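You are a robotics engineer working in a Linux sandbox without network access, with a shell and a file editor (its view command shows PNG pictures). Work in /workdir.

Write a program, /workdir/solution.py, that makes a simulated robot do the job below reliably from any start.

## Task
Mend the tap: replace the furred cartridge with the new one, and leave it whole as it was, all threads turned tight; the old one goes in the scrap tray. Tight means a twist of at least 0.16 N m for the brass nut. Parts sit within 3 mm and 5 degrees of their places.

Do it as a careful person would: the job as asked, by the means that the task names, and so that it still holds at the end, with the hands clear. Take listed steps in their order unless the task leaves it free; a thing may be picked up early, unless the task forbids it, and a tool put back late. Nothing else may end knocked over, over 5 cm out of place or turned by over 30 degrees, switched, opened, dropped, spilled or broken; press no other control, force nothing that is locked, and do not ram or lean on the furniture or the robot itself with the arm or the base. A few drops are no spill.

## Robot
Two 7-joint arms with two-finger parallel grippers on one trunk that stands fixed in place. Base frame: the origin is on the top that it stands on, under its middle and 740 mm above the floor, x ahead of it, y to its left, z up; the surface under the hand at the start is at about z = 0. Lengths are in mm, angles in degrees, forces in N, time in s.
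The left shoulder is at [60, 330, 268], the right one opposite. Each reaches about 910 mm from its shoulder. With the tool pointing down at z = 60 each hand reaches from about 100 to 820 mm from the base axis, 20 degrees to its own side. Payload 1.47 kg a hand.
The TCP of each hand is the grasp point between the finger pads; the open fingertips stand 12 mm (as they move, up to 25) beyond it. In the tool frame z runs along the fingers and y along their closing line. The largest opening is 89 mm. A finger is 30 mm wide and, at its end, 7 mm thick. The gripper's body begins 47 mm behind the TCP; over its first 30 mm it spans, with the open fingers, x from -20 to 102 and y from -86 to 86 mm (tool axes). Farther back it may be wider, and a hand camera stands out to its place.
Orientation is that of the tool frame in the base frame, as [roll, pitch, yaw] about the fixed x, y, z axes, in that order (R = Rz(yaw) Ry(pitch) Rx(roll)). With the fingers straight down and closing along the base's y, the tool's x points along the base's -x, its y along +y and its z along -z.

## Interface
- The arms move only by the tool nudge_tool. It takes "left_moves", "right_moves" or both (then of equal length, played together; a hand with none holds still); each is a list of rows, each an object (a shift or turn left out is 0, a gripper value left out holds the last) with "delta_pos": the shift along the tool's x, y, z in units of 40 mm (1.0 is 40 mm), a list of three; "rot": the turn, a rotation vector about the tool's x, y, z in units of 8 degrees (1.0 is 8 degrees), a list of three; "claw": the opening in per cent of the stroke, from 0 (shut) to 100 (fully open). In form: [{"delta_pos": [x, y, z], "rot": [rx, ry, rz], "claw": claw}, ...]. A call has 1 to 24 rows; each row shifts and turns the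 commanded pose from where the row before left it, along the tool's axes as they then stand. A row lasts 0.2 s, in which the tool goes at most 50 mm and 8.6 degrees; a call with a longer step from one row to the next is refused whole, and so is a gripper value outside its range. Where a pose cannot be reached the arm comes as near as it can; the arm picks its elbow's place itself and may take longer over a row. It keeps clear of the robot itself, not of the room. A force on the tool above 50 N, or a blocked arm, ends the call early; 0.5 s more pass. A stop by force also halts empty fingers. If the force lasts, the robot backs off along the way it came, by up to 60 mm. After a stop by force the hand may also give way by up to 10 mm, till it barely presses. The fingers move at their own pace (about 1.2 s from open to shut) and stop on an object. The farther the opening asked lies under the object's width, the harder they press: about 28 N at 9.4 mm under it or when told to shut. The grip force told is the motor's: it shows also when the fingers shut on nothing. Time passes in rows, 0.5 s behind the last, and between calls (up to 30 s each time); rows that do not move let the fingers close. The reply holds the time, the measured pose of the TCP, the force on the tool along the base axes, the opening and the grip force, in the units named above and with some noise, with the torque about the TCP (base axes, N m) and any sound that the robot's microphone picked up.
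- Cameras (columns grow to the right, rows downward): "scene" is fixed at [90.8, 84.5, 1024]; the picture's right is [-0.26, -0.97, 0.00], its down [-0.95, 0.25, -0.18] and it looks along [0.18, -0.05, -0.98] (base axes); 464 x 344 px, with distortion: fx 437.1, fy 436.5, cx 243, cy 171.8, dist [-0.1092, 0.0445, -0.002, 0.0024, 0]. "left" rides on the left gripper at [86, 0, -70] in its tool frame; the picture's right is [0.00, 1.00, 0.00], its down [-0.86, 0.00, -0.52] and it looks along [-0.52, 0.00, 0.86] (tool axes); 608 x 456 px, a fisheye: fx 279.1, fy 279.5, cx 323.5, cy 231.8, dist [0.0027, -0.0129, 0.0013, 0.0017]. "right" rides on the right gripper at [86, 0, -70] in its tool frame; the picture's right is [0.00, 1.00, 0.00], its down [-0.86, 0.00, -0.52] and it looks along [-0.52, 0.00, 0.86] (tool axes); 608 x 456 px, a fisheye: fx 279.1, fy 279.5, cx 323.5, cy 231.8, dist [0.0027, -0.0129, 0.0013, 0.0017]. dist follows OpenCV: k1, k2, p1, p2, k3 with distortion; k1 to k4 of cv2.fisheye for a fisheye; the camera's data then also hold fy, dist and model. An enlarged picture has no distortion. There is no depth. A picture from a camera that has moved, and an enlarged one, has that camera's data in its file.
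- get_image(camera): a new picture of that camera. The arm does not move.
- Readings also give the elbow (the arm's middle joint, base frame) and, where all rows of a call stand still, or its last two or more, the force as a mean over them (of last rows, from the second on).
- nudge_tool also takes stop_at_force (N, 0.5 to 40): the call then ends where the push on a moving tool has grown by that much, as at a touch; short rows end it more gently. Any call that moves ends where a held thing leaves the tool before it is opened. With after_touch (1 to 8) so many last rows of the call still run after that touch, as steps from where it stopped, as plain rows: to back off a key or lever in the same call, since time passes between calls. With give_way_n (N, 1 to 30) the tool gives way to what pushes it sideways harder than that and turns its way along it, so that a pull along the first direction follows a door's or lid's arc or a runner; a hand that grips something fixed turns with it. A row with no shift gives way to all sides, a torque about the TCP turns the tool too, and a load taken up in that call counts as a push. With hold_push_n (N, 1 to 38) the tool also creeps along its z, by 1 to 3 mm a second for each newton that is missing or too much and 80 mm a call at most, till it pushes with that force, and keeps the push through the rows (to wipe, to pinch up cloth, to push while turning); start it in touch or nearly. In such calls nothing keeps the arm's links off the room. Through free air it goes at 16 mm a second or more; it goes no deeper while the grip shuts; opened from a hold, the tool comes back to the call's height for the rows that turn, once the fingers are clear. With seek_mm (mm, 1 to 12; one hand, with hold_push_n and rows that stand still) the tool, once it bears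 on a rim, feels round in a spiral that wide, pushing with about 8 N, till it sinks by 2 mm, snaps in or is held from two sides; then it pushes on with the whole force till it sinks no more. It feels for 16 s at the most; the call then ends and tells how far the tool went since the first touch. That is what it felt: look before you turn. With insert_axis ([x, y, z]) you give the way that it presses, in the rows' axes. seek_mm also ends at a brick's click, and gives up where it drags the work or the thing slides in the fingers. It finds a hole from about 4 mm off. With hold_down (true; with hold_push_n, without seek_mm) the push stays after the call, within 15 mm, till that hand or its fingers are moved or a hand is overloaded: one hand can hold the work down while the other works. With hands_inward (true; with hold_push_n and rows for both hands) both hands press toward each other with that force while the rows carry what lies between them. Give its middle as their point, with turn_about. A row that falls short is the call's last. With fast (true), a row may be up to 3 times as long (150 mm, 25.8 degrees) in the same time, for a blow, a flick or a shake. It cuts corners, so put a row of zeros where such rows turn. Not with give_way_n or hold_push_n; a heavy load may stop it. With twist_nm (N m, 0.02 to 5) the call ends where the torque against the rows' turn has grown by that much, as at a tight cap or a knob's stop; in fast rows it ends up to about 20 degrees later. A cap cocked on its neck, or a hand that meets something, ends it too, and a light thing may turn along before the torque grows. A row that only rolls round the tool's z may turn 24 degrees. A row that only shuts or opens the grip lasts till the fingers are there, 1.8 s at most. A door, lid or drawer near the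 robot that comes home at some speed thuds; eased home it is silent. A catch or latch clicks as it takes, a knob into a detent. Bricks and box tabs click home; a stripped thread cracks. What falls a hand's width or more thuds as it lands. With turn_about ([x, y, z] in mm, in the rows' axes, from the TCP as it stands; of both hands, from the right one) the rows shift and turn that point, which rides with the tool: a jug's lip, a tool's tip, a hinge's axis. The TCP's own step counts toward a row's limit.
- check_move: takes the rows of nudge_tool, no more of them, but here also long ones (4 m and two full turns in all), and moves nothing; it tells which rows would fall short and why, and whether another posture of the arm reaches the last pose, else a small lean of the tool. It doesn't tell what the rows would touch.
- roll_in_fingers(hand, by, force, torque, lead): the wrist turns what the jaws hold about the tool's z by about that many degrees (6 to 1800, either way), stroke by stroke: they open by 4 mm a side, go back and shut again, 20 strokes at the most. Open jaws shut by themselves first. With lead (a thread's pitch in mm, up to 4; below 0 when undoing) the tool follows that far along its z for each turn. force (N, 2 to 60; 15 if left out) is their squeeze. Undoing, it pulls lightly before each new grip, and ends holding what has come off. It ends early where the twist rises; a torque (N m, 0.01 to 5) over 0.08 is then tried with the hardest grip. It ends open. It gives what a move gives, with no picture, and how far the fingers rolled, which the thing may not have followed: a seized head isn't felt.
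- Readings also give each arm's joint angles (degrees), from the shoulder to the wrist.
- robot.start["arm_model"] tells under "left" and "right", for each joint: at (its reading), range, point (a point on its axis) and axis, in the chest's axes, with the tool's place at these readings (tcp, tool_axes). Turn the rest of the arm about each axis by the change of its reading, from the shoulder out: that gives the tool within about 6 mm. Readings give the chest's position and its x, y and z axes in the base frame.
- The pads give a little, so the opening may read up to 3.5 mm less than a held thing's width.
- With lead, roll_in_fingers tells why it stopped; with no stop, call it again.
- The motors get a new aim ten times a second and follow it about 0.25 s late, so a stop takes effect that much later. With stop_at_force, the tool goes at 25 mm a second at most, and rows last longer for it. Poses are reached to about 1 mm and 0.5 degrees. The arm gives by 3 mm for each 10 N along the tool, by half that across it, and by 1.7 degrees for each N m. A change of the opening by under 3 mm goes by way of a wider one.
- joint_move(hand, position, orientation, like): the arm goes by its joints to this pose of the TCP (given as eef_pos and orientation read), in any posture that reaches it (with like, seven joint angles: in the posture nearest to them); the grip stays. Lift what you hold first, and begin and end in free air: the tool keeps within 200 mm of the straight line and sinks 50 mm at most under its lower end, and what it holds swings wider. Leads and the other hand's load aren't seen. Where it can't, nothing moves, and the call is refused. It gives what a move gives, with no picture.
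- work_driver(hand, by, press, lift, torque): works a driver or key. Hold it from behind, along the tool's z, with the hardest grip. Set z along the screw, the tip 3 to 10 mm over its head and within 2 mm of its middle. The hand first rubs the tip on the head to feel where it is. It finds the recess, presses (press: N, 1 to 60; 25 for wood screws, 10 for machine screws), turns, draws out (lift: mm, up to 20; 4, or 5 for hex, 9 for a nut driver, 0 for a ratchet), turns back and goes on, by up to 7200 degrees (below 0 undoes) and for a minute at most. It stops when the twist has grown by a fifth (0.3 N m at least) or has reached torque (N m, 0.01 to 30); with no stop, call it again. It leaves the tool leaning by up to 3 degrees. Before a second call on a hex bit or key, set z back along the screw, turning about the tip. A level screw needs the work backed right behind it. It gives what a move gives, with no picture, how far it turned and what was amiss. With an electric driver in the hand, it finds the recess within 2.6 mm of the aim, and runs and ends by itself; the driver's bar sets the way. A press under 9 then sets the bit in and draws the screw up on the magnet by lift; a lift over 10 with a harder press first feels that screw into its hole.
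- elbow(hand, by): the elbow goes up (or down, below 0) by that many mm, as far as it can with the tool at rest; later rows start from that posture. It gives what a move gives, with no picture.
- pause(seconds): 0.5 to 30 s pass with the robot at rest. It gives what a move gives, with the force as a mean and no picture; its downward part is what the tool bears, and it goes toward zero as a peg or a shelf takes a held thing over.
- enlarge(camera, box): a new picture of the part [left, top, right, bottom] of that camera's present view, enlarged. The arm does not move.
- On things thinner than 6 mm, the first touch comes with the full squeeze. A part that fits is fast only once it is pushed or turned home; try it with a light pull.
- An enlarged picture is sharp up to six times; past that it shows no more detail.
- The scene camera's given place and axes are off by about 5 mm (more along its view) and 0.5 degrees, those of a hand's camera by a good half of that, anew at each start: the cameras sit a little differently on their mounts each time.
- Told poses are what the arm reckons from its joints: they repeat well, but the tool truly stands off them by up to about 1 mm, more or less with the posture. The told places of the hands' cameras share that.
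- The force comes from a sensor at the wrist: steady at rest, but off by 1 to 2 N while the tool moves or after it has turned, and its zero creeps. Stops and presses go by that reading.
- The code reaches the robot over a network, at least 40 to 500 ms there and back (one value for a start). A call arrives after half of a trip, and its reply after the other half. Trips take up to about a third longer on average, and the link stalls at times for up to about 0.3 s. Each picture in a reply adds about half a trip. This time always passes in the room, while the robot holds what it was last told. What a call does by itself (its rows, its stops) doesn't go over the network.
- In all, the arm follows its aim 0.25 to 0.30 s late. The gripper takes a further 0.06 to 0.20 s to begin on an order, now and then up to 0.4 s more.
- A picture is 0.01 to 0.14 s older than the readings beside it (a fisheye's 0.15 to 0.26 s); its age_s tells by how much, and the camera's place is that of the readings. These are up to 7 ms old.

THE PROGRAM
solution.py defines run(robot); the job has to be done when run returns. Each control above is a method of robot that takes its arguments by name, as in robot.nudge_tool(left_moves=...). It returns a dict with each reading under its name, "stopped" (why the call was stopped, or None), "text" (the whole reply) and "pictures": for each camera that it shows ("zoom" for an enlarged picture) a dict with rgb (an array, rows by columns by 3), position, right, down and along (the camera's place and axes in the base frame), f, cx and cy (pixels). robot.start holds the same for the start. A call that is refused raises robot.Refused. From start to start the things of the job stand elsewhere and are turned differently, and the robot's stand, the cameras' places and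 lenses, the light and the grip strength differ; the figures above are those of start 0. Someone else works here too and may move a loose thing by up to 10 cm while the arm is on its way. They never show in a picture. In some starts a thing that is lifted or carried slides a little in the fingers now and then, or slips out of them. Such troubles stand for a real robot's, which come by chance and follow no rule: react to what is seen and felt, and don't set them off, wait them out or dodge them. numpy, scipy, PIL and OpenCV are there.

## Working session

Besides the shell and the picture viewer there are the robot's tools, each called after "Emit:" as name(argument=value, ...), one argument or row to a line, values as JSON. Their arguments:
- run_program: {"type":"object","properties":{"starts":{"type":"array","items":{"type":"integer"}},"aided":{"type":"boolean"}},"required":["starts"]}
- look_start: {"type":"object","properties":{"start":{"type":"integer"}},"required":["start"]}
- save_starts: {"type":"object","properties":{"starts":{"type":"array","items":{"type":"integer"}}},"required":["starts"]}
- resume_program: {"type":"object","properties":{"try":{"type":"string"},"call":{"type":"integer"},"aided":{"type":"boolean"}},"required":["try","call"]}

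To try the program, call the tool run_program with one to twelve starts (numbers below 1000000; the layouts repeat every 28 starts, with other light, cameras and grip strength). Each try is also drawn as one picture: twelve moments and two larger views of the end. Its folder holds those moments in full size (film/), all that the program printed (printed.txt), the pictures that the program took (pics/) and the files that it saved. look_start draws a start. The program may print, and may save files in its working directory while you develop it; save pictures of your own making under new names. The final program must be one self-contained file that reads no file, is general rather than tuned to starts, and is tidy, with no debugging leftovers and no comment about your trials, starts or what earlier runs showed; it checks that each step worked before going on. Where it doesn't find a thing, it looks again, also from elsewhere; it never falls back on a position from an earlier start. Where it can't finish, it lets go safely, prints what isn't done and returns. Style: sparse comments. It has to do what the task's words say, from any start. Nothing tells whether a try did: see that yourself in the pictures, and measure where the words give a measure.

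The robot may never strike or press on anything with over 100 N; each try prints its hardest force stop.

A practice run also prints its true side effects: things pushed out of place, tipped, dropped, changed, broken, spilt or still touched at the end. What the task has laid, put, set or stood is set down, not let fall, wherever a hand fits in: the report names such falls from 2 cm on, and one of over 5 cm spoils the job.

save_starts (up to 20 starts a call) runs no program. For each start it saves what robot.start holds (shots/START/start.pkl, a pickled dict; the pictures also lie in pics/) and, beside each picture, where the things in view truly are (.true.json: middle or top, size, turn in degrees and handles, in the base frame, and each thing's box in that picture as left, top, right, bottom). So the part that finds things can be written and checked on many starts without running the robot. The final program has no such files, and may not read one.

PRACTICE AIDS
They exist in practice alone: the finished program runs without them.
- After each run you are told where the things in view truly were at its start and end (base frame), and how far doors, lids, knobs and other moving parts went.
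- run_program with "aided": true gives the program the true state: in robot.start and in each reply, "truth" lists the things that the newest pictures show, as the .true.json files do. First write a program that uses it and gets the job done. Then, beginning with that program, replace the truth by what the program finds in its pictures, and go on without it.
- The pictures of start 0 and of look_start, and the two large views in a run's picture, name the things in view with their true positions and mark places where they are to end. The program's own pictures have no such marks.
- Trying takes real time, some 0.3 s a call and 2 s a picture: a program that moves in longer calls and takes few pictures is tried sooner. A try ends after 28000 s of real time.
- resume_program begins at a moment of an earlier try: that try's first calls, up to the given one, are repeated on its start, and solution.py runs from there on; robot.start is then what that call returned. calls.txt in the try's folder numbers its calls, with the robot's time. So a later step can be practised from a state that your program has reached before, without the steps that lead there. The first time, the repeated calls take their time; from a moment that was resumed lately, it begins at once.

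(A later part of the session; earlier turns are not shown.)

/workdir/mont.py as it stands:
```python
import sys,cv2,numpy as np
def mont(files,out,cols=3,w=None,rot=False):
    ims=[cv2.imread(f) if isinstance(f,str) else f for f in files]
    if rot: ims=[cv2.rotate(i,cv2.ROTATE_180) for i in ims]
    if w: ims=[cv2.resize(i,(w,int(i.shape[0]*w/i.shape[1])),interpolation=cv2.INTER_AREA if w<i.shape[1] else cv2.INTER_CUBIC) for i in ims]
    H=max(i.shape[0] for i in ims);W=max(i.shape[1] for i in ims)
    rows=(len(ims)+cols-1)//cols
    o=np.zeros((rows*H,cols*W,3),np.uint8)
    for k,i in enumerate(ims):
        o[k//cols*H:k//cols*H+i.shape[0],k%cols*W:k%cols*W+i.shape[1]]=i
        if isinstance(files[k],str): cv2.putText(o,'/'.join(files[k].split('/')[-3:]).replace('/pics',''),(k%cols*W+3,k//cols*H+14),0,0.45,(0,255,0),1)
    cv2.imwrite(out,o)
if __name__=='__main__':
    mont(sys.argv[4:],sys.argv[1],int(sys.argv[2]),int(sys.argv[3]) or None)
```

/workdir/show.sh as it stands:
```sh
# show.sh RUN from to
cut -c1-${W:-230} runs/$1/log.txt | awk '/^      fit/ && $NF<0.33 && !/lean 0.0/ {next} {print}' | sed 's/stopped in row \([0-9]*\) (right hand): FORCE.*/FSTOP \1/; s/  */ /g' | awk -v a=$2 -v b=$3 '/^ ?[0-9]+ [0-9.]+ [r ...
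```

Emit:
run_program(
  starts=[225,226,227,228,230,233,234,236,237,238,239,241],
  aided=true,
)

```text
start 225: the program ran to its end; ended at 1273 s after 498 calls; force stops 0; side effects: none; picture: runs/041_start225/film.png
truly, at the start (base frame, mm): mixer tap middle [276.0, 178.0, 72.0], turned -104.0 degrees; new cartridge middle [95.0, -58.0, 17.0], turned -88.0 degrees; chrome shroud middle [264.0, 132.0, 146.0], turned -104.0 degrees; tap lever middle [273.0, 165.0, 181.0], turned -104.0 degrees; lever cap middle [264.0, 132.0, 198.0], turned -104.0 degrees; scrap tray top [331.0, -94.0, 12.0], turned -87.0 degrees; scrap tray middle [331.0, -94.0, 22.0], turned -87.0 degrees; mixer tap leaflet middle [564.0, 157.0, 133.0], turned -91.0 degrees; blue work board middle [285.0, 125.0, 4.0], turned -87.0 degrees; tea towel middle [499.0, 754.0, 19.0], its own corners [[497.0, 874.0, 1.0], [452.0, 782.0, 1.0], [536.0, 627.0, 1.0], [449.0, 702.0, 21.0]], 20% lying open
truly, at the end (base frame, mm): mixer tap middle [276.0, 178.0, 72.0], turned -104.0 degrees; chrome shroud middle [264.0, 132.0, 146.0], turned -119.0 degrees; tap lever middle [271.0, 165.0, 181.0], turned -103.0 degrees; lever cap middle [264.0, 132.0, 198.0], turned 67.0 degrees; furred cartridge middle [329.0, -93.0, 54.0], turned -87.0 degrees; scrap tray top [330.0, -94.0, 12.0], turned -87.0 degrees; blue work board middle [284.0, 125.0, 4.0], turned -87.0 degrees; mixer tap leaflet middle [564.0, 157.0, 133.0], turned -91.0 degrees; scrap tray middle [330.0, -94.0, 22.0], turned -87.0 degrees
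106 !! drop park shroud [ 264.3 -204.    72.5]
108 take off the shroud: it slipped out of the fingers; trying again
175 !! drop park nut [ 351.1 -179.4   84.2]
177 take off the nut: it slipped out of the fingers; trying again
205 take off the nut: the fingers met something; trying again
231 take off the nut: it has not stayed as it was put; trying again
330 !! drop mount new cartridge [263.9 133.6 221.9]
332 fit the new cartridge: it slipped out of the fingers; trying again
422 fit the lever: it has shifted in the fingers; trying again
442 fit the lever: it has shifted in the fingers; trying again
END 498 1272.7 MB 232

start 226: the program ran to its end; ended at 558 s after 260 calls; force stops 0; side effects: none; picture: runs/041_start226/film.png
truly, at the start (base frame, mm): mixer tap middle [318.0, 83.0, 72.0], turned -62.0 degrees; new cartridge middle [261.0, -198.0, 50.0], turned 48.0 degrees; chrome shroud middle [341.0, 41.0, 146.0], turned -62.0 degrees; tap lever middle [325.0, 71.0, 181.0], turned -62.0 degrees; lever cap middle [341.0, 41.0, 198.0], turned -62.0 degrees; scrap tray top [388.0, -137.0, 12.0], turned 74.0 degrees; blue work board middle [325.0, 30.0, 4.0], turned -82.0 degrees; scrap tray middle [388.0, -137.0, 22.0], turned 74.0 degrees; mixer tap leaflet middle [615.0, 30.0, 133.0], turned -90.0 degrees
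truly, at the end (base frame, mm): mixer tap middle [319.0, 82.0, 72.0], turned -62.0 degrees; new cartridge middle [341.0, 40.0, 159.0], turned 165.0 degrees; chrome shroud middle [341.0, 40.0, 146.0], turned -71.0 degrees; tap lever middle [326.0, 71.0, 181.0], turned -62.0 degrees; lever cap middle [341.0, 40.0, 198.0], turned 11.0 degrees; furred cartridge middle [389.0, -137.0, 54.0], turned -104.0 degrees; scrap tray top [388.0, -138.0, 12.0], turned 74.0 degrees; blue work board middle [325.0, 29.0, 4.0], turned -82.0 degrees; mixer tap leaflet middle [615.0, 30.0, 133.0], turned -90.0 degrees; scrap tray middle [388.0, -138.0, 22.0], turned 74.0 degrees
202 !! drop mount shroud [341.5  38.7 220.8]
204 fit the shroud: it slipped out of the fingers; trying again
END 260 558.3 MB 233

start 227: the program ran to its end; ended at 553 s after 490 calls; force stops 0; side effects: mixer worn was dropped, not set down; picture: runs/041_start227/film.png
truly, at the start (base frame, mm): mixer tap middle [294.0, 254.0, 72.0], turned -71.0 degrees; new cartridge middle [197.0, -41.0, 50.0], turned 105.0 degrees; chrome shroud middle [309.0, 209.0, 146.0], turned -71.0 degrees; tap lever middle [298.0, 241.0, 181.0], turned -71.0 degrees; lever cap middle [309.0, 209.0, 198.0], turned -71.0 degrees; scrap tray top [329.0, 30.0, 12.0], turned -86.0 degrees; mixer tap leaflet middle [563.0, 272.0, 133.0], turned -90.0 degrees
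truly, at the end (base frame, mm): mixer tap middle [293.0, 254.0, 72.0], turned -71.0 degrees; new cartridge middle [196.0, -42.0, 50.0], turned 105.0 degrees; chrome shroud middle [359.0, -277.0, 23.0], turned -71.0 degrees; tap lever middle [421.0, -155.0, 10.0], turned -71.0 degrees; lever cap middle [336.0, -204.0, 7.0], turned -71.0 degrees; furred cartridge middle [332.0, 337.0, 39.0], turned -95.0 degrees; scrap tray top [328.0, 29.0, 12.0], turned -86.0 degrees; mixer tap leaflet middle [563.0, 272.0, 133.0], turned -90.0 degrees; blue work board middle [311.0, 194.0, 4.0], turned -92.0 degrees; scrap tray middle [328.0, 29.0, 22.0], turned -86.0 degrees
123 !! drop scrap furred cartridge [313.1 148.8 267.2]
125 put the furred cartridge in the tray: it slipped out of the fingers; trying again
154 put the furred cartridge in the tray: the fingers met something; trying again
181 put the furred cartridge in the tray: the fingers met something; trying again
211 put the furred cartridge in the tray: the fingers met something; trying again
240 put the furred cartridge in the tray: the fingers met something; trying again
274 put the furred cartridge in the tray: the fingers met something; trying again
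306 put the furred cartridge in the tray: the fingers met something; trying again
342 put the furred cartridge in the tray: the fingers met something; trying again
374 put the furred cartridge in the tray: the fingers met something; trying again
418 put the furred cartridge in the tray: the fingers met something; trying again
451 put the furred cartridge in the tray: the fingers met something; trying again
487 put the furred cartridge in the tray: the fingers met something; trying again
487 Stopped: too many tries came to nothing. Not done: put the furred cartridge in the tray, fit the new cartridge, fit the nut, fit t
END 490 553.4 MB 233

start 228: the program ran to its end; ended at 616 s after 288 calls; force stops 0; side effects: none; picture: runs/041_start228/film.png
truly, at the start (base frame, mm): mixer tap middle [337.0, 124.0, 72.0], turned -71.0 degrees; new cartridge middle [150.0, -64.0, 17.0], turned 93.0 degrees; chrome shroud middle [353.0, 79.0, 146.0], turned -71.0 degrees; tap lever middle [342.0, 111.0, 181.0], turned -71.0 degrees; lever cap middle [353.0, 79.0, 198.0], turned -71.0 degrees; scrap tray top [385.0, -133.0, 12.0], turned -86.0 degrees; blue work board middle [334.0, 84.0, 4.0], turned -86.0 degrees; mixer tap leaflet middle [615.0, 80.0, 133.0], turned -90.0 degrees; scrap tray middle [385.0, -133.0, 22.0], turned -86.0 degrees
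truly, at the end (base frame, mm): mixer tap middle [337.0, 124.0, 72.0], turned -71.0 degrees; new cartridge middle [353.0, 79.0, 159.0], turned -14.0 degrees; chrome shroud middle [352.0, 79.0, 146.0], turned -70.0 degrees; tap lever middle [341.0, 112.0, 181.0], turned -70.0 degrees; lever cap middle [353.0, 79.0, 198.0], turned -71.0 degrees; furred cartridge middle [384.0, -131.0, 54.0], turned -86.0 degrees; scrap tray top [385.0, -133.0, 12.0], turned -86.0 degrees; blue work board middle [333.0, 84.0, 4.0], turned -86.0 degrees; mixer tap leaflet middle [615.0, 80.0, 133.0], turned -90.0 degrees; scrap tray middle [385.0, -133.0, 22.0], turned -86.0 degrees

END 288 616.3 MB 232

start 230: the program ran to its end; ended at 743 s after 362 calls; force stops 0; side effects: none; picture: runs/041_start230/film.png
truly, at the start (base frame, mm): mixer tap middle [345.0, 150.0, 72.0], turned -88.0 degrees; new cartridge middle [394.0, -85.0, 50.0], turned 176.0 degrees; chrome shroud middle [347.0, 103.0, 146.0], turned -88.0 degrees; tap lever middle [345.0, 137.0, 181.0], turned -88.0 degrees; lever cap middle [347.0, 103.0, 198.0], turned -88.0 degrees; scrap tray top [297.0, -164.0, 12.0], turned 1.0 degrees; scrap tray middle [297.0, -164.0, 22.0], turned 1.0 degrees; blue work board middle [346.0, 50.0, 4.0], turned -91.0 degrees; mixer tap leaflet middle [613.0, 54.0, 133.0], turned -90.0 degrees
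truly, at the end (base frame, mm): mixer tap middle [345.0, 150.0, 72.0], turned -88.0 degrees; new cartridge middle [347.0, 103.0, 159.0], turned -156.0 degrees; chrome shroud middle [348.0, 103.0, 146.0], turned 47.0 degrees; tap lever middle [346.0, 137.0, 181.0], turned -88.0 degrees; lever cap middle [347.0, 103.0, 198.0], turned 105.0 degrees; furred cartridge middle [297.0, -166.0, 54.0], turned 0.0 degrees; scrap tray top [297.0, -164.0, 12.0], turned 1.0 degrees; blue work board middle [347.0, 50.0, 4.0], turned -91.0 degrees; mixer tap leaflet middle [613.0, 54.0, 133.0], turned -90.0 degrees; scrap tray middle [297.0, -164.0, 22.0], turned 1.0 degrees
105 !! drop park nut [344.7  70.8 254.8]
107 take off the nut: it slipped out of the fingers; trying again
266 !! drop mount shroud [ 321.4 -241.6  121.6]
268 fit the shroud: it slipped out of the fingers; trying again
320 !! moved lever cap [337.0, -288.0, 7.0] [262.0, -256.0, 7.0] 0
322 fit the cap: the fingers did not close on it; trying again
END 362 743.3 MB 233

start 233: the program ran to its end; ended at 929 s after 371 calls; force stops 0; side effects: mixer lever was dropped, not set down; picture: runs/041_start233/film.png
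truly, at the start (base frame, mm): mixer tap middle [314.0, 140.0, 72.0], turned -94.0 degrees; new cartridge middle [126.0, -88.0, 42.0], turned 49.0 degrees; chrome shroud middle [310.0, 93.0, 146.0], turned -94.0 degrees; tap lever middle [313.0, 127.0, 181.0], turned -94.0 degrees; lever cap middle [310.0, 93.0, 198.0], turned -94.0 degrees; scrap tray top [348.0, -113.0, 12.0], turned -88.0 degrees; scrap tray middle [348.0, -113.0, 22.0], turned -88.0 degrees; mixer tap leaflet middle [565.0, 80.0, 133.0], turned -90.0 degrees; blue work board middle [304.0, 105.0, 4.0], turned -88.0 degrees
truly, at the end (base frame, mm): mixer tap middle [314.0, 140.0, 72.0], turned -94.0 degrees; new cartridge middle [311.0, 93.0, 159.0], turned 139.0 degrees; chrome shroud middle [310.0, 93.0, 146.0], turned -105.0 degrees; tap lever middle [313.0, 127.0, 181.0], turned -94.0 degrees; lever cap middle [310.0, 92.0, 198.0], turned 81.0 degrees; furred cartridge middle [349.0, -114.0, 54.0], turned -89.0 degrees; scrap tray top [348.0, -115.0, 12.0], turned -88.0 degrees; blue work board middle [304.0, 105.0, 4.0], turned -88.0 degrees; mixer tap leaflet middle [565.0, 80.0, 133.0], turned -90.0 degrees; scrap tray middle [348.0, -115.0, 22.0], turned -88.0 degrees
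46 take off the lever: it slipped out of the fingers; trying again
73 take off the lever: it slipped out of the fingers; trying again
95 take off the lever: it slipped out of the fingers; trying again
125 !! drop turn_over lever [371.2   9.8 288. ]
127 take off the lever: it slipped out of the fingers; trying again
END 371 928.6 MB 232

start 234: the program ran to its end; ended at 672 s after 240 calls; force stops 0; side effects: none; picture: runs/041_start234/film.png
truly, at the start (base frame, mm): mixer tap middle [383.0, 189.0, 72.0], turned -94.0 degrees; new cartridge middle [276.0, -41.0, 50.0], turned 30.0 degrees; chrome shroud middle [380.0, 142.0, 146.0], turned -94.0 degrees; tap lever middle [382.0, 176.0, 181.0], turned -94.0 degrees; lever cap middle [380.0, 142.0, 198.0], turned -94.0 degrees; scrap tray top [380.0, -40.0, 12.0], turned -90.0 degrees; mixer tap leaflet middle [615.0, 180.0, 133.0], turned -90.0 degrees; scrap tray middle [380.0, -40.0, 22.0], turned -90.0 degrees
truly, at the end (base frame, mm): mixer tap middle [384.0, 189.0, 72.0], turned -94.0 degrees; new cartridge middle [276.0, -41.0, 50.0], turned 30.0 degrees; chrome shroud middle [313.0, -276.0, 23.0], turned -94.0 degrees; tap lever middle [432.0, -204.0, 10.0], turned -95.0 degrees; brass nut middle [380.0, 144.0, 155.0], turned 16.0 degrees; lever cap middle [336.0, -203.0, 7.0], turned -94.0 degrees; furred cartridge middle [380.0, 143.0, 159.0], turned -95.0 degrees; scrap tray top [380.0, -40.0, 12.0], turned -90.0 degrees
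49 !! drop park lever [ 511.7 -177.8  175. ]
51 take off the lever: it slipped out of the fingers; trying again
78 !! drop park lever [ 429.5 -238.1   51.6]
80 take off the lever: it slipped out of the fingers; trying again
97 take off the lever: the fingers met something; trying again
121 take off the lever: it slipped out of the fingers; trying again
200 take off the nut: it slipped out of the fingers; trying again
237 Stopped: the nut was not found. Not done: take off the nut, put the furred cartridge in the tray, fit the new cartridge, fit the n
END 240 672.2 MB 232

start 236: the program ran to its end; ended at 588 s after 275 calls; force stops 0; side effects: none; picture: runs/041_start236/film.png
truly, at the start (base frame, mm): mixer tap middle [369.0, 139.0, 72.0], turned -93.0 degrees; new cartridge middle [212.0, -55.0, 50.0], turned -37.0 degrees; chrome shroud middle [367.0, 92.0, 146.0], turned -93.0 degrees; tap lever middle [369.0, 126.0, 181.0], turned -93.0 degrees; lever cap middle [367.0, 92.0, 198.0], turned -93.0 degrees; scrap tray top [405.0, -78.0, 12.0], turned 43.0 degrees; scrap tray middle [405.0, -78.0, 22.0], turned 43.0 degrees; blue work board middle [338.0, 35.0, 4.0], turned -93.0 degrees; mixer tap leaflet middle [615.0, 30.0, 133.0], turned -90.0 degrees
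truly, at the end (base frame, mm): mixer tap middle [370.0, 140.0, 72.0], turned -93.0 degrees; new cartridge middle [367.0, 93.0, 159.0], turned 51.0 degrees; chrome shroud middle [366.0, 93.0, 146.0], turned -94.0 degrees; tap lever middle [368.0, 127.0, 181.0], turned -93.0 degrees; lever cap middle [367.0, 92.0, 198.0], turned -94.0 degrees; furred cartridge middle [407.0, -78.0, 54.0], turned -107.0 degrees; scrap tray top [406.0, -78.0, 12.0], turned 43.0 degrees; blue work board middle [338.0, 36.0, 4.0], turned -93.0 degrees; mixer tap leaflet middle [615.0, 30.0, 133.0], turned -90.0 degrees; scrap tray middle [406.0, -78.0, 22.0], turned 43.0 degrees
127 !! drop scrap furred cartridge [406.8 -78.2 136.6]
129 put the furred cartridge in the tray: it slipped out of the fingers; trying again
162 !! drop mount nut [ 422.5 -236.5  187.3]
164 fit the nut: it slipped out of the fingers; trying again
END 275 587.6 MB 231

start 237: the program ran to its end; ended at 836 s after 288 calls; force stops 0; side effects: none; picture: runs/041_start237/film.png
truly, at the start (base frame, mm): mixer tap middle [298.0, 117.0, 72.0], turned -87.0 degrees; new cartridge middle [354.0, -79.0, 50.0], turned 59.0 degrees; chrome shroud middle [301.0, 69.0, 146.0], turned -87.0 degrees; tap lever middle [299.0, 103.0, 181.0], turned -87.0 degrees; lever cap middle [301.0, 69.0, 198.0], turned -87.0 degrees; scrap tray top [237.0, -117.0, 12.0], turned 100.0 degrees; mixer tap leaflet middle [562.0, 66.0, 133.0], turned -91.0 degrees; blue work board middle [286.0, 35.0, 4.0], turned -84.0 degrees; scrap tray middle [237.0, -117.0, 22.0], turned 100.0 degrees
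truly, at the end (base frame, mm): mixer tap middle [298.0, 116.0, 72.0], turned -87.0 degrees; new cartridge middle [300.0, 68.0, 159.0], turned 93.0 degrees; chrome shroud middle [300.0, 68.0, 146.0], turned 12.0 degrees; tap lever middle [298.0, 102.0, 192.0], turned -89.0 degrees; lever cap middle [311.0, -205.0, 15.0], turned -60.0 degrees; furred cartridge middle [235.0, -118.0, 54.0], turned -79.0 degrees; scrap tray top [236.0, -118.0, 12.0], turned 100.0 degrees
63 !! drop park shroud [ 534.8 -281.4  173.2]
65 take off the shroud: it slipped out of the fingers; trying again
243 !! drop mount lever [298.7  65.5 229.2]
245 fit the lever: it slipped out of the fingers; trying again
285 Stopped: the lever was not found. Not done: fit the lever, fit the cap, point the lever along the spout
END 288 835.7 MB 232

start 238: the program ran to its end; ended at 632 s after 286 calls; force stops 0; side effects: none; picture: runs/041_start238/film.png
truly, at the start (base frame, mm): mixer tap middle [280.0, 228.0, 72.0], turned -72.0 degrees; new cartridge middle [325.0, 30.0, 50.0], turned 33.0 degrees; chrome shroud middle [294.0, 183.0, 146.0], turned -72.0 degrees; tap lever middle [284.0, 216.0, 181.0], turned -72.0 degrees; lever cap middle [294.0, 183.0, 198.0], turned -72.0 degrees; scrap tray top [339.0, -53.0, 12.0], turned -90.0 degrees; tea towel middle [500.0, 754.0, 19.0], its own corners [[498.0, 874.0, 1.0], [452.0, 782.0, 1.0], [537.0, 627.0, 1.0], [449.0, 702.0, 21.0]], 20% lying open; scrap tray middle [339.0, -53.0, 22.0], turned -90.0 degrees
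truly, at the end (base frame, mm): mixer tap middle [281.0, 229.0, 72.0], turned -72.0 degrees; new cartridge middle [295.0, 183.0, 159.0], turned -129.0 degrees; chrome shroud middle [296.0, 184.0, 146.0], turned -72.0 degrees; tap lever middle [285.0, 216.0, 181.0], turned -73.0 degrees; lever cap middle [295.0, 183.0, 198.0], turned -56.0 degrees; furred cartridge middle [340.0, -53.0, 54.0], turned -90.0 degrees; scrap tray top [340.0, -53.0, 12.0], turned -90.0 degrees; blue work board middle [305.0, 167.0, 4.0], turned -90.0 degrees; mixer tap leaflet middle [560.0, 66.0, 133.0], turned -88.0 degrees; scrap tray middle [340.0, -53.0, 22.0], turned -90.0 degrees
214 !! moved tap lever [420.0, -252.0, 10.0] [499.0, -221.0, 10.0] 0
216 fit the lever: the fingers did not close on it; trying again
END 286 631.8 MB 232

start 239: the program ran to its end; ended at 1049 s after 485 calls; force stops 0; side effects: none; picture: runs/041_start239/film.png
truly, at the start (base frame, mm): mixer tap middle [281.0, 231.0, 72.0], turned -59.0 degrees; new cartridge middle [98.0, -43.0, 17.0], turned -86.0 degrees; chrome shroud middle [305.0, 190.0, 146.0], turned -59.0 degrees; tap lever middle [288.0, 220.0, 181.0], turned -59.0 degrees; lever cap middle [305.0, 190.0, 198.0], turned -59.0 degrees; scrap tray top [330.0, -40.0, 12.0], turned -90.0 degrees; mixer tap leaflet middle [564.0, 175.0, 133.0], turned -89.0 degrees
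truly, at the end (base frame, mm): mixer tap middle [281.0, 231.0, 72.0], turned -59.0 degrees; new cartridge middle [305.0, 191.0, 159.0], turned 156.0 degrees; chrome shroud middle [305.0, 191.0, 146.0], turned 76.0 degrees; tap lever middle [288.0, 220.0, 181.0], turned -60.0 degrees; lever cap middle [305.0, 190.0, 198.0], turned -73.0 degrees; furred cartridge middle [332.0, -38.0, 54.0], turned -90.0 degrees; scrap tray top [330.0, -40.0, 12.0], turned -90.0 degrees; blue work board middle [295.0, 180.0, 4.0], turned -90.0 degrees; mixer tap leaflet middle [564.0, 175.0, 133.0], turned -89.0 degrees; scrap tray middle [330.0, -40.0, 22.0], turned -90.0 degrees
46 !! drop park new cartridge [119.5 -41.8 212.4]
48 stand the new cartridge up: it slipped out of the fingers; trying again
99 stand the new cartridge up: it slipped out of the fingers; trying again
132 stand the new cartridge up: it slipped out of the fingers; trying again
202 !! drop park lever [318.2  93.3 245.2]
204 take off the lever: it slipped out of the fingers; trying again
233 !! moved tap lever [371.0, -6.0, 355.0] [372.0, -6.0, 347.0] 1
274 !! drop park shroud [ 374.  -279.4  155.3]
276 take off the shroud: it slipped out of the fingers; trying again
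END 485 1049.0 MB 232

start 241: the program ran to its end; ended at 792 s after 346 calls; force stops 0; side effects: none; picture: runs/041_start241/film.png
truly, at the start (base frame, mm): mixer tap middle [352.0, 212.0, 72.0], turned -70.0 degrees; new cartridge middle [162.0, 2.0, 42.0], turned 14.0 degrees; chrome shroud middle [368.0, 168.0, 146.0], turned -70.0 degrees; tap lever middle [357.0, 200.0, 181.0], turned -70.0 degrees; lever cap middle [368.0, 168.0, 198.0], turned -70.0 degrees; scrap tray top [382.0, -72.0, 12.0], turned -91.0 degrees; scrap tray middle [382.0, -72.0, 22.0], turned -91.0 degrees; mixer tap leaflet middle [615.0, 130.0, 133.0], turned -90.0 degrees; blue work board middle [351.0, 149.0, 4.0], turned -91.0 degrees
truly, at the end (base frame, mm): mixer tap middle [353.0, 212.0, 72.0], turned -70.0 degrees; new cartridge middle [369.0, 168.0, 159.0], turned 122.0 degrees; chrome shroud middle [369.0, 168.0, 146.0], turned -65.0 degrees; tap lever middle [358.0, 200.0, 181.0], turned -71.0 degrees; lever cap middle [369.0, 168.0, 198.0], turned 29.0 degrees; furred cartridge middle [385.0, -69.0, 54.0], turned -90.0 degrees; scrap tray top [383.0, -72.0, 12.0], turned -91.0 degrees; blue work board middle [352.0, 149.0, 4.0], turned -91.0 degrees; mixer tap leaflet middle [615.0, 130.0, 133.0], turned -90.0 degrees; scrap tray middle [383.0, -72.0, 22.0], turned -91.0 degrees
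36 !! drop park cap [ 334.7 -204.3   53.4]
38 take off the cap: it slipped out of the fingers; trying again
57 take off the cap: the fingers did not close on it; trying again
275 !! drop mount lever [362.8   5.  246.1]
277 fit the lever: it slipped out of the fingers; trying again
END 346 792.0 MB 233
```

```bash
cd /workdir; W=200 sh show.sh 041_start234 186 212; echo ------; W=200 sh show.sh 041_start237 238 256
```

```text
186 526.9 r [380.5 141.6 166.9] e [ 0.33 -0.23 0.38] yaw 160.4 lean 0.1 F [ 0.3 -0.4 0.3] M [0.06 0.02 0. ] w 62.5 J7 -130 
187 530.3 r [380.5 141.4 166.8] e [ 0.24 -0.37 0.19] yaw -80.0 lean 0.2 F [ 0.4 0.3 -0.6] M [-0.02 0.01 0.01] w 62.5 J7 98 
188 532.5 r [380. 141.4 166.9] e [-0.26 -0.37 0.29] yaw -80.0 lean 0.2 F [-0.4 0. -0.1] M [ 0. -0.03 0. ] w 47.4 J7 98 
189 538.4 r [379.8 142.2 167.6] e [-0.45 0.43 -0.01] yaw 160.3 lean 0.1 F [-2.4 -2. 4.9] M [ 0.04 0.07 -0.03] w 47.4 J7 -130 
190 540.5 r [379.8 142.2 167.6] e [-0.45 0.43 -7.01] yaw 160.0 lean 0.1 F [-1.3 0.1 -0.8] M [-0.03 0.04 0.03] w 47.4 J7 -130 FSTOP 6
191 541.7 r [379.7 142.2 167.6] e [-0.55 0.43 -0.01] yaw 160.0 lean 0.1 F [-1.7 2.1 -0.3] M [-0.07 0.13 -0.04] w 47.4 J7 -130 
192 543.1 r [380.7 141.1 168. ] e [ 0.45 -0.67 0.39] yaw 160.0 lean 0.1 F [ 0. -0.1 -0.2] M [ 0.01 0. -0.02] w 61.4 J7 -130 
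193 544.4 r [380.7 141.1 168. ] e [ 0.53 -0.73 0.48] yaw 160.0 lean 0.1 F [0. 0. 0.] M [-0.01 0. -0.01] w 61.4 J7 -130 
194 547.6 r [380.8 141.5 168. ] e [0.1 0.4 0. ] yaw -80.3 lean 0.5 F [-0.4 0.5 -0.8] M [-0.08 -0.06 0.01] w 62.2 J7 98 
195 550.0 r [379.9 141.4 167.9] e [-0.8 0.3 -0.1] yaw -80.3 lean 0.4 F [-3.5 -0.9 -0.4] M [-0.07 -0.1 0. ] w 47.7 J7 98 
196 555.8 r [380.1 141.8 168.4] e [-0.6 0.7 -0.6] yaw 160.2 lean 0.1 F [-2.8 -0.9 4.9] M [-0.06 0.13 -0.03] w 47.7 J7 -130 
197 558.3 r [380.6 141.4 174.3] e [-0.1 0.3 -1.7] yaw 159.8 lean 0.2 F [-0.1 0.3 -1.3] M [-0.02 -0.01 -0.01] w 47.7 J7 -129 
198 559.9 r [380.3 141.2 182.2] e [-0.4 0.1 -1.11] yaw 159.8 lean 0.2 F [ 0. 0.1 -1.2] M [ 0. -0.01 0.01] w 47.7 J7 -129 
## park nut cpu 120
200 564.0 r [364.7 20.3 250.2] e [ 29.12 219.82 165.89] yaw 133.1 lean 0.5 F [-0.8 -1.4 -3.4] M [ 0.12 -0.09 0. ] w 0.0 J7 -110 stopped in row 8 (right hand): the held thing left the tool; the com
take off the nut: it slipped out of the fingers; trying again
## let_go cpu 121
201 566.3 r [366. 21.9 252.1] e [1.3 1.6 1.9] yaw 133.3 lean 0.8 F [-0.1 0.2 -0.2] M [-0.03 -0.03 0.01] w 64.0 J7 -110 
202 567.5 r [366. 21.9 252.1] e [1.3 1.6 1.9] yaw 133.3 lean 0.8 F [-0.1 0.3 -0.2] M [-0.05 -0.03 0.02] w 64.0 J7 -110 
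## search nut cpu 121
203 570.5 r [330. 59.5 400.2] e [ 0. -0.5 0.2] yaw 164.9 lean 20.0 F [ 0. -0.2 0.4] M [ 0.03 -0.03 -0.01] w 88.8 J7 -129 
208 586.5 r [ 331.3 -219.8 399.2] e [ 1.3 0.2 -0.8] yaw 165.3 lean 20.0 F [-0.2 0. 0.5] M [ 0. -0.05 0.01] w 88.8 J7 -167 
------
238 502.3 r [253.3 40.8 248.5] e [-0.48 -0.14 0.68] yaw 92.9 lean 0.1 F [ 0.2 0.3 -1.2] M [-0.06 0.04 -0.01] w 44.1 J7 -35 
 fit n=239 pos [252.68 42.24 223.19] lean 2.1 yaw 93.3 match 0.69
 HELD lever True [ 2. 0.24 24.79] [ 0.06 -2.16 -0.3 ] true [251.0, 77.0, 233.0] yaw -87.0 tilt 2 @502
 fit n=240 pos [298.87 68.95 -0.91] lean 0.0 yaw 93.0 match 0.58
 TAP [298.87 68.95 -0.91] 93.0
241 505.3 r [299.1 65. 248. ] e [ 0.16 -0.25 0.01] yaw 92.9 lean 2.3 F [ 0. 0.4 -1.4] M [-0.08 0.01 0. ] w 44.1 J7 -36 
242 506.5 r [298.4 65.3 234.2] e [-0.54 0.05 5.42] yaw 93.0 lean 2.3 F [-0.3 -0.3 -0.7] M [ 0.02 -0.05 -0.01] w 44.1 J7 -36 
243 507.5 r [298.7 65.5 229.2] e [-0.24 0.25 0.42] yaw 93.0 lean 2.3 F [0.5 0. 0.5] M [-0.01 0.07 0. ] w 49.2 J7 -36 
!! drop mount lever [298.7 65.5 229.2]
244 508.5 r [298.8 65.4 229.2] e [-0.14 0.15 0.42] yaw 92.9 lean 2.3 F [0.7 0.1 0.3] M [-0.02 0.1 0. ] w 49.2 J7 -36 
245 510.3 r [298.7 64.7 229.7] e [-0.24 -0.55 0.92] yaw 93.0 lean 2.4 F [-0.5 0.6 1.7] M [ 0.03 0.06 -0.01] w 44.1 J7 -36 
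fit the lever: it slipped out of the fingers; trying again
## let_go cpu 36
246 511.5 r [298.6 64.8 229.6] e [-0.1 0.1 -0.1] yaw 93.0 lean 1.9 F [ 0.2 -0.3 0.1] M [0.04 0.03 0. ] w 60.0 J7 -36 
247 512.9 r [298.6 65.2 245.5] e [-0.1 0.5 -0.44] yaw 93.0 lean 1.9 F [-0.1 -0.3 0. ] M [ 0.04 -0.02 -0.02] w 60.0 J7 -36 
248 513.9 r [298.4 68.9 245.4] e [-0.47 -0.05 -0.46] yaw 93.0 lean 0.3 F [0.1 0. 0.6] M [-0.01 0.01 0. ] w 60.0 J7 -34 
249 515.3 r [299. 69. 238.2] e [0.13 0.05 0.31] yaw 93.0 lean 0.4 F [0.1 0.2 0.2] M [-0.02 0.03 0.01] w 60.0 J7 -34 
 fit n=250 pos [299.57 66.47 170.29] lean 3.1 yaw 92.8 match 0.33
 fit n=250 pos [299.56 66.41 170.24] lean 3.1 yaw 92.8 match 0.33
 SEEN lever None None true [298.0, 102.0, 192.0] yaw -89.0 tilt 25 @515
## search lever cpu 39
251 521.9 r [330.6 59.6 400.4] e [ 0.6 -0.4 0.4] yaw 165.0 lean 20.1 F [ 0. -0.2 -0.5] M [ 0.05 -0.02 -0.07] w 88.8 J7 -114 
 fit n=254 pos [302.01 177.96 57.42] lean 91.9 yaw -88.5 match 0.36
 fit n=254 pos [301.61 187.31 58.61] lean 92.1 yaw -88.1 match 0.35
256 580.7 r [ 330.5 -220.5 399.6] e [ 0.5 -0.5 -0.4] yaw 165.0 lean 20.1 F [-0.1 -0.6 -0.2] M [ 0.11 -0.04 -0.09] w 88.8 J7 -150 
 fit n=260 pos [102.78 344.16 20.49] lean 90.3 yaw -72.1 match 0.42
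 fit n=260 pos [102.06 346.46 18.28] lean 90.3 yaw -72.1 match 0.42
```

```bash
cd /workdir && W=210 sh show.sh 041_start227 120 212 | grep -v "check:" | cut -c1-200
```

```text
120 253.8 r [306.5 208.9 188.5] e [ 0.02 0.44 -0.27] yaw 108.8 lean 0.3 F [ 0.2 0.2 -0.3] M [-0.02 0.03 0. ] w 34.8 J7 -43 
## scrap furred cartridge cpu 15
122 255.2 r [306.7 208.2 267.5] e [-20.41 177.93 -0.27] yaw 108.8 lean 0.3 F [ 0.2 0. -0.2] M [0. 0.03 0.01] w 34.8 J7 -43 
123 256.9 r [313.1 148.8 267.2] e [-14.01 118.53 -0.57] yaw 103.6 lean 0.4 F [0.2 0. 0. ] M [0.01 0.04 0. ] w 39.6 J7 -41 heard: thud
!! drop scrap furred cartridge [313.1 148.8 267.2]
124 258.0 r [313.2 148.9 267.3] e [-13.91 118.63 -0.47] yaw 103.6 lean 0.4 F [0.3 0.1 0. ] M [-0.01 0.05 0. ] w 39.6 J7 -41 
125 259.5 r [313.2 148.9 267.2] e [-13.91 118.63 -0.57] yaw 103.6 lean 0.4 F [0.1 0. 0. ] M [-0.01 0.02 0. ] w 0.0 J7 -41 
put the furred cartridge in the tray: it slipped out of the fingers; trying again
## let_go cpu 15
126 261.2 r [313.2 148.9 267.1] e [ 0. 0. -0.1] yaw 103.6 lean 0.4 F [ 0.2 -0.2 0.1] M [0.03 0.02 0.01] w 50.9 J7 -41 
127 262.3 r [313.2 148.9 267.1] e [ 0. 0. -0.1] yaw 103.6 lean 0.4 F [ 0.1 -0.1 0.1] M [0.02 0.02 0. ] w 50.9 J7 -41 
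## search furred cartridge cpu 15
128 265.6 r [330.9 60.2 399.9] e [ 0.9 0.2 -0.1] yaw 165.3 lean 20.1 F [ 1.1 0. -0.6] M [0.07 0.21 0.03] w 88.8 J7 -117 
 fit n=131 pos [317.71 373.61 23.02] lean 68.3 yaw -72.0 match 0.59
 fit n=131 pos [317.8 374.85 21.27] lean 68.6 yaw -35.2 match 0.60
133 277.1 r [ 330.5 -219.5 399.8] e [ 0.5 0.5 -0.2] yaw 165.2 lean 20.0 F [ 0.9 -0.1 -0.3] M [0.08 0.16 0.03] w 88.8 J7 -142 
 fit n=135 pos [315.64 256.1 83.11] lean 126.2 yaw -79.2 match 0.33
149 292.8 r [344.3 196.2 280.7] e [ -3.26 -107.3 31.74] yaw -16.5 lean 27.9 F [-0.7 -0.5 -0.4] M [ 0.05 -0.08 -0.03] w 25.9 J7 61 
150 295.7 r [347.9 304.2 248.5] e [ 0.34 0.7 -0.46] yaw -67.4 lean 20.5 F [-0.4 -0.5 -0.3] M [ 0.05 -0.05 -0.01] w 25.9 J7 120 
 fit n=151 pos [317.85 372.85 22.96] lean 68.0 yaw -35.9 match 0.61
 fit n=151 pos [317.84 372.86 22.95] lean 68.0 yaw -35.9 match 0.61
 SEEN furred cartridge [332.81 336.91 38.69] yaw -35.9 lean 68.0 true [335.0, 337.0, 39.0] yaw -111.0 tilt 68 @296
## take furred cartridge cpu 30
152 298.0 r [363. 266.3 248.8] e [ 0.59 0.51 -0.05] yaw -67.4 lean 20.1 F [-0.5 -0.6 -0.2] M [ 0.06 -0.07 -0.02] w 25.9 J7 116 
153 303.5 r [356.2 280.8 135.3] e [ 9.55 -22.86 68.22] yaw -67.3 lean 19.9 F [-0.3 0. -0.2] M [ 0.01 -0.04 -0.01] w 25.9 J7 113 
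154 307.4 r [348.9 302.1 77.6] e [ 2.25 -1.56 10.52] yaw -67.3 lean 19.8 F [-0.6 -0.2 1.2] M [-0.03 0.02 -0.01] w 26.4 J7 113 FSTOP 16
put the furred cartridge in the tray: the fingers met something; trying again
## let_go cpu 30
155 308.5 r [349.3 301.7 77.3] e [ 0.4 -0.4 -0.3] yaw -67.3 lean 19.9 F [0. 0.2 0.1] M [-0.04 0. 0.01] w 34.1 J7 113 
156 311.4 r [349.2 301. 249.6] e [ 0.3 -1.1 0.71] yaw -67.3 lean 19.9 F [-0.2 0. 0.3] M [-0.02 -0.03 -0.01] w 34.1 J7 121 
177 316.4 r [346.4 304.2 248.3] e [-0.29 0.64 -0.6 ] yaw -67.3 lean 19.9 F [-0.2 0.5 0. ] M [-0.08 -0.03 0.01] w 51.1 J7 121 
 fit n=178 pos [317.92 372.81 23.27] lean 68.0 yaw -35.9 match 0.59
 fit n=178 pos [317.93 372.78 23.32] lean 67.9 yaw -36.0 match 0.59
 SEEN furred cartridge [332.89 336.88 39.04] yaw -35.9 lean 68.0 true [334.0, 337.0, 39.0] yaw -111.0 tilt 68 @316
## take furred cartridge cpu 31
179 318.3 r [342. 314. 248.7] e [-0.53 0.25 0.1 ] yaw -67.3 lean 19.9 F [-0.1 0.2 0.1] M [-0.04 -0.02 0. ] w 51.1 J7 122 
180 323.8 r [338.5 323.4 130.7] e [ 11.73 -28.16 84.27] yaw -67.3 lean 19.9 F [-0.1 0.4 0.5] M [-0.07 -0.01 0. ] w 51.1 J7 118 
181 327.2 r [331.9 341.6 78.8] e [ 5.13 -9.96 32.37] yaw -67.3 lean 19.9 F [1.4 0.3 0.6] M [-0.01 0.05 0.01] w 50.9 J7 118 FSTOP 14
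put the furred cartridge in the tray: the fingers met something; trying again
## let_go cpu 31
182 328.7 r [332.4 341.2 80. ] e [ 0.5 -0.4 1.2] yaw -67.3 lean 19.9 F [2.3 0.8 1.2] M [-0.05 0.1 0.03] w 58.3 J7 118 
183 331.6 r [330.6 339.7 248.7] e [-1.3 -1.9 -0.27] yaw -67.3 lean 19.9 F [ 0.1 -0.1 0.1] M [0. 0.01 0. ] w 58.8 J7 125 
206 340.8 r [345.9 304.9 250. ] e [-0.81 1.19 1.1 ] yaw 107.4 lean 20.1 F [ 0.5 0.2 -0.6] M [0.04 0.09 0.03] w 25.9 J7 -43 
207 342.6 r [346.7 303.2 248.9] e [-0.01 -0.51 -0. ] yaw 112.5 lean 20.1 F [ 0.7 0.4 -0.4] M [0.01 0.12 0.04] w 25.9 J7 -47 
 fit n=208 pos [317.92 373.26 23.23] lean 68.7 yaw -35.2 match 0.58
 fit n=208 pos [318.01 373.09 23.57] lean 67.8 yaw -36.2 match 0.59
 SEEN furred cartridge [332.88 337.16 39.44] yaw -36.2 lean 67.8 true [334.0, 337.0, 39.0] yaw -110.0 tilt 68 @343
## take furred cartridge cpu 31
209 345.0 r [361.5 267.2 249. ] e [-0.66 0.81 0.1 ] yaw 112.4 lean 19.7 F [ 0.7 0.5 -0.2] M [-0.01 0.12 0.03] w 25.9 J7 -51 
210 350.6 r [355.6 281.8 132.9] e [ 8.99 -22.16 64.96] yaw 112.4 lean 19.7 F [-0.2 -0.2 -0.3] M [ 0.03 -0.02 0. ] w 25.9 J7 -51 
211 354.2 r [348.6 302.5 77.9] e [ 1.99 -1.46 9.96] yaw 112.4 lean 19.8 F [-0.8 -0.4 1. ] M [-0.01 0.01 -0.01] w 25.9 J7 -50 FSTOP 15
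put the furred cartridge in the tray: the fingers met something; trying again
## let_go cpu 31
212 355.5 r [348.8 302.5 77.8] e [ 0.2 0. -0.1] yaw 112.4 lean 19.8 F [-0.5 -0.3 0.2] M [ 0.03 -0.07 -0.03] w 34.1 J7 -50 
```

```bash
cd /workdir && python3 mont.py v/a.png 3 520 runs/041_start227/fit_178.jpg runs/041_start227/fit_131.jpg runs/041_start227/fit_208.jpg runs/041_start237/fit_250.jpg $(ls runs/041_start234/pics/*_right.png | tail -7 | head -1) $(ls runs/041_start234/pics/*_right.png | tail -5 | head -1); grep -c . runs/041_start227/log.txt; grep "check:" runs/041_start227/log.txt | sed 's/short by.*//' | sort | uniq -c | sort -rn | head; W=160 sh show.sh 041_start227 212 490 | grep -E "FSTOP"
```

```text
604
    228       check: right hand would fall short: row 1, 2, 3, 4 (row 1: the arm is stretched; 
     11       check: right hand would fall short: row 1, 2, 3, 4 (row 1: the arm would meet the other arm; 
     11       check: right hand would fall short: row 1, 2 (row 1: the arm is stretched; 
      8       check: right hand would fall short: row 1, 2, 4 (row 1: the arm is stretched; 
```

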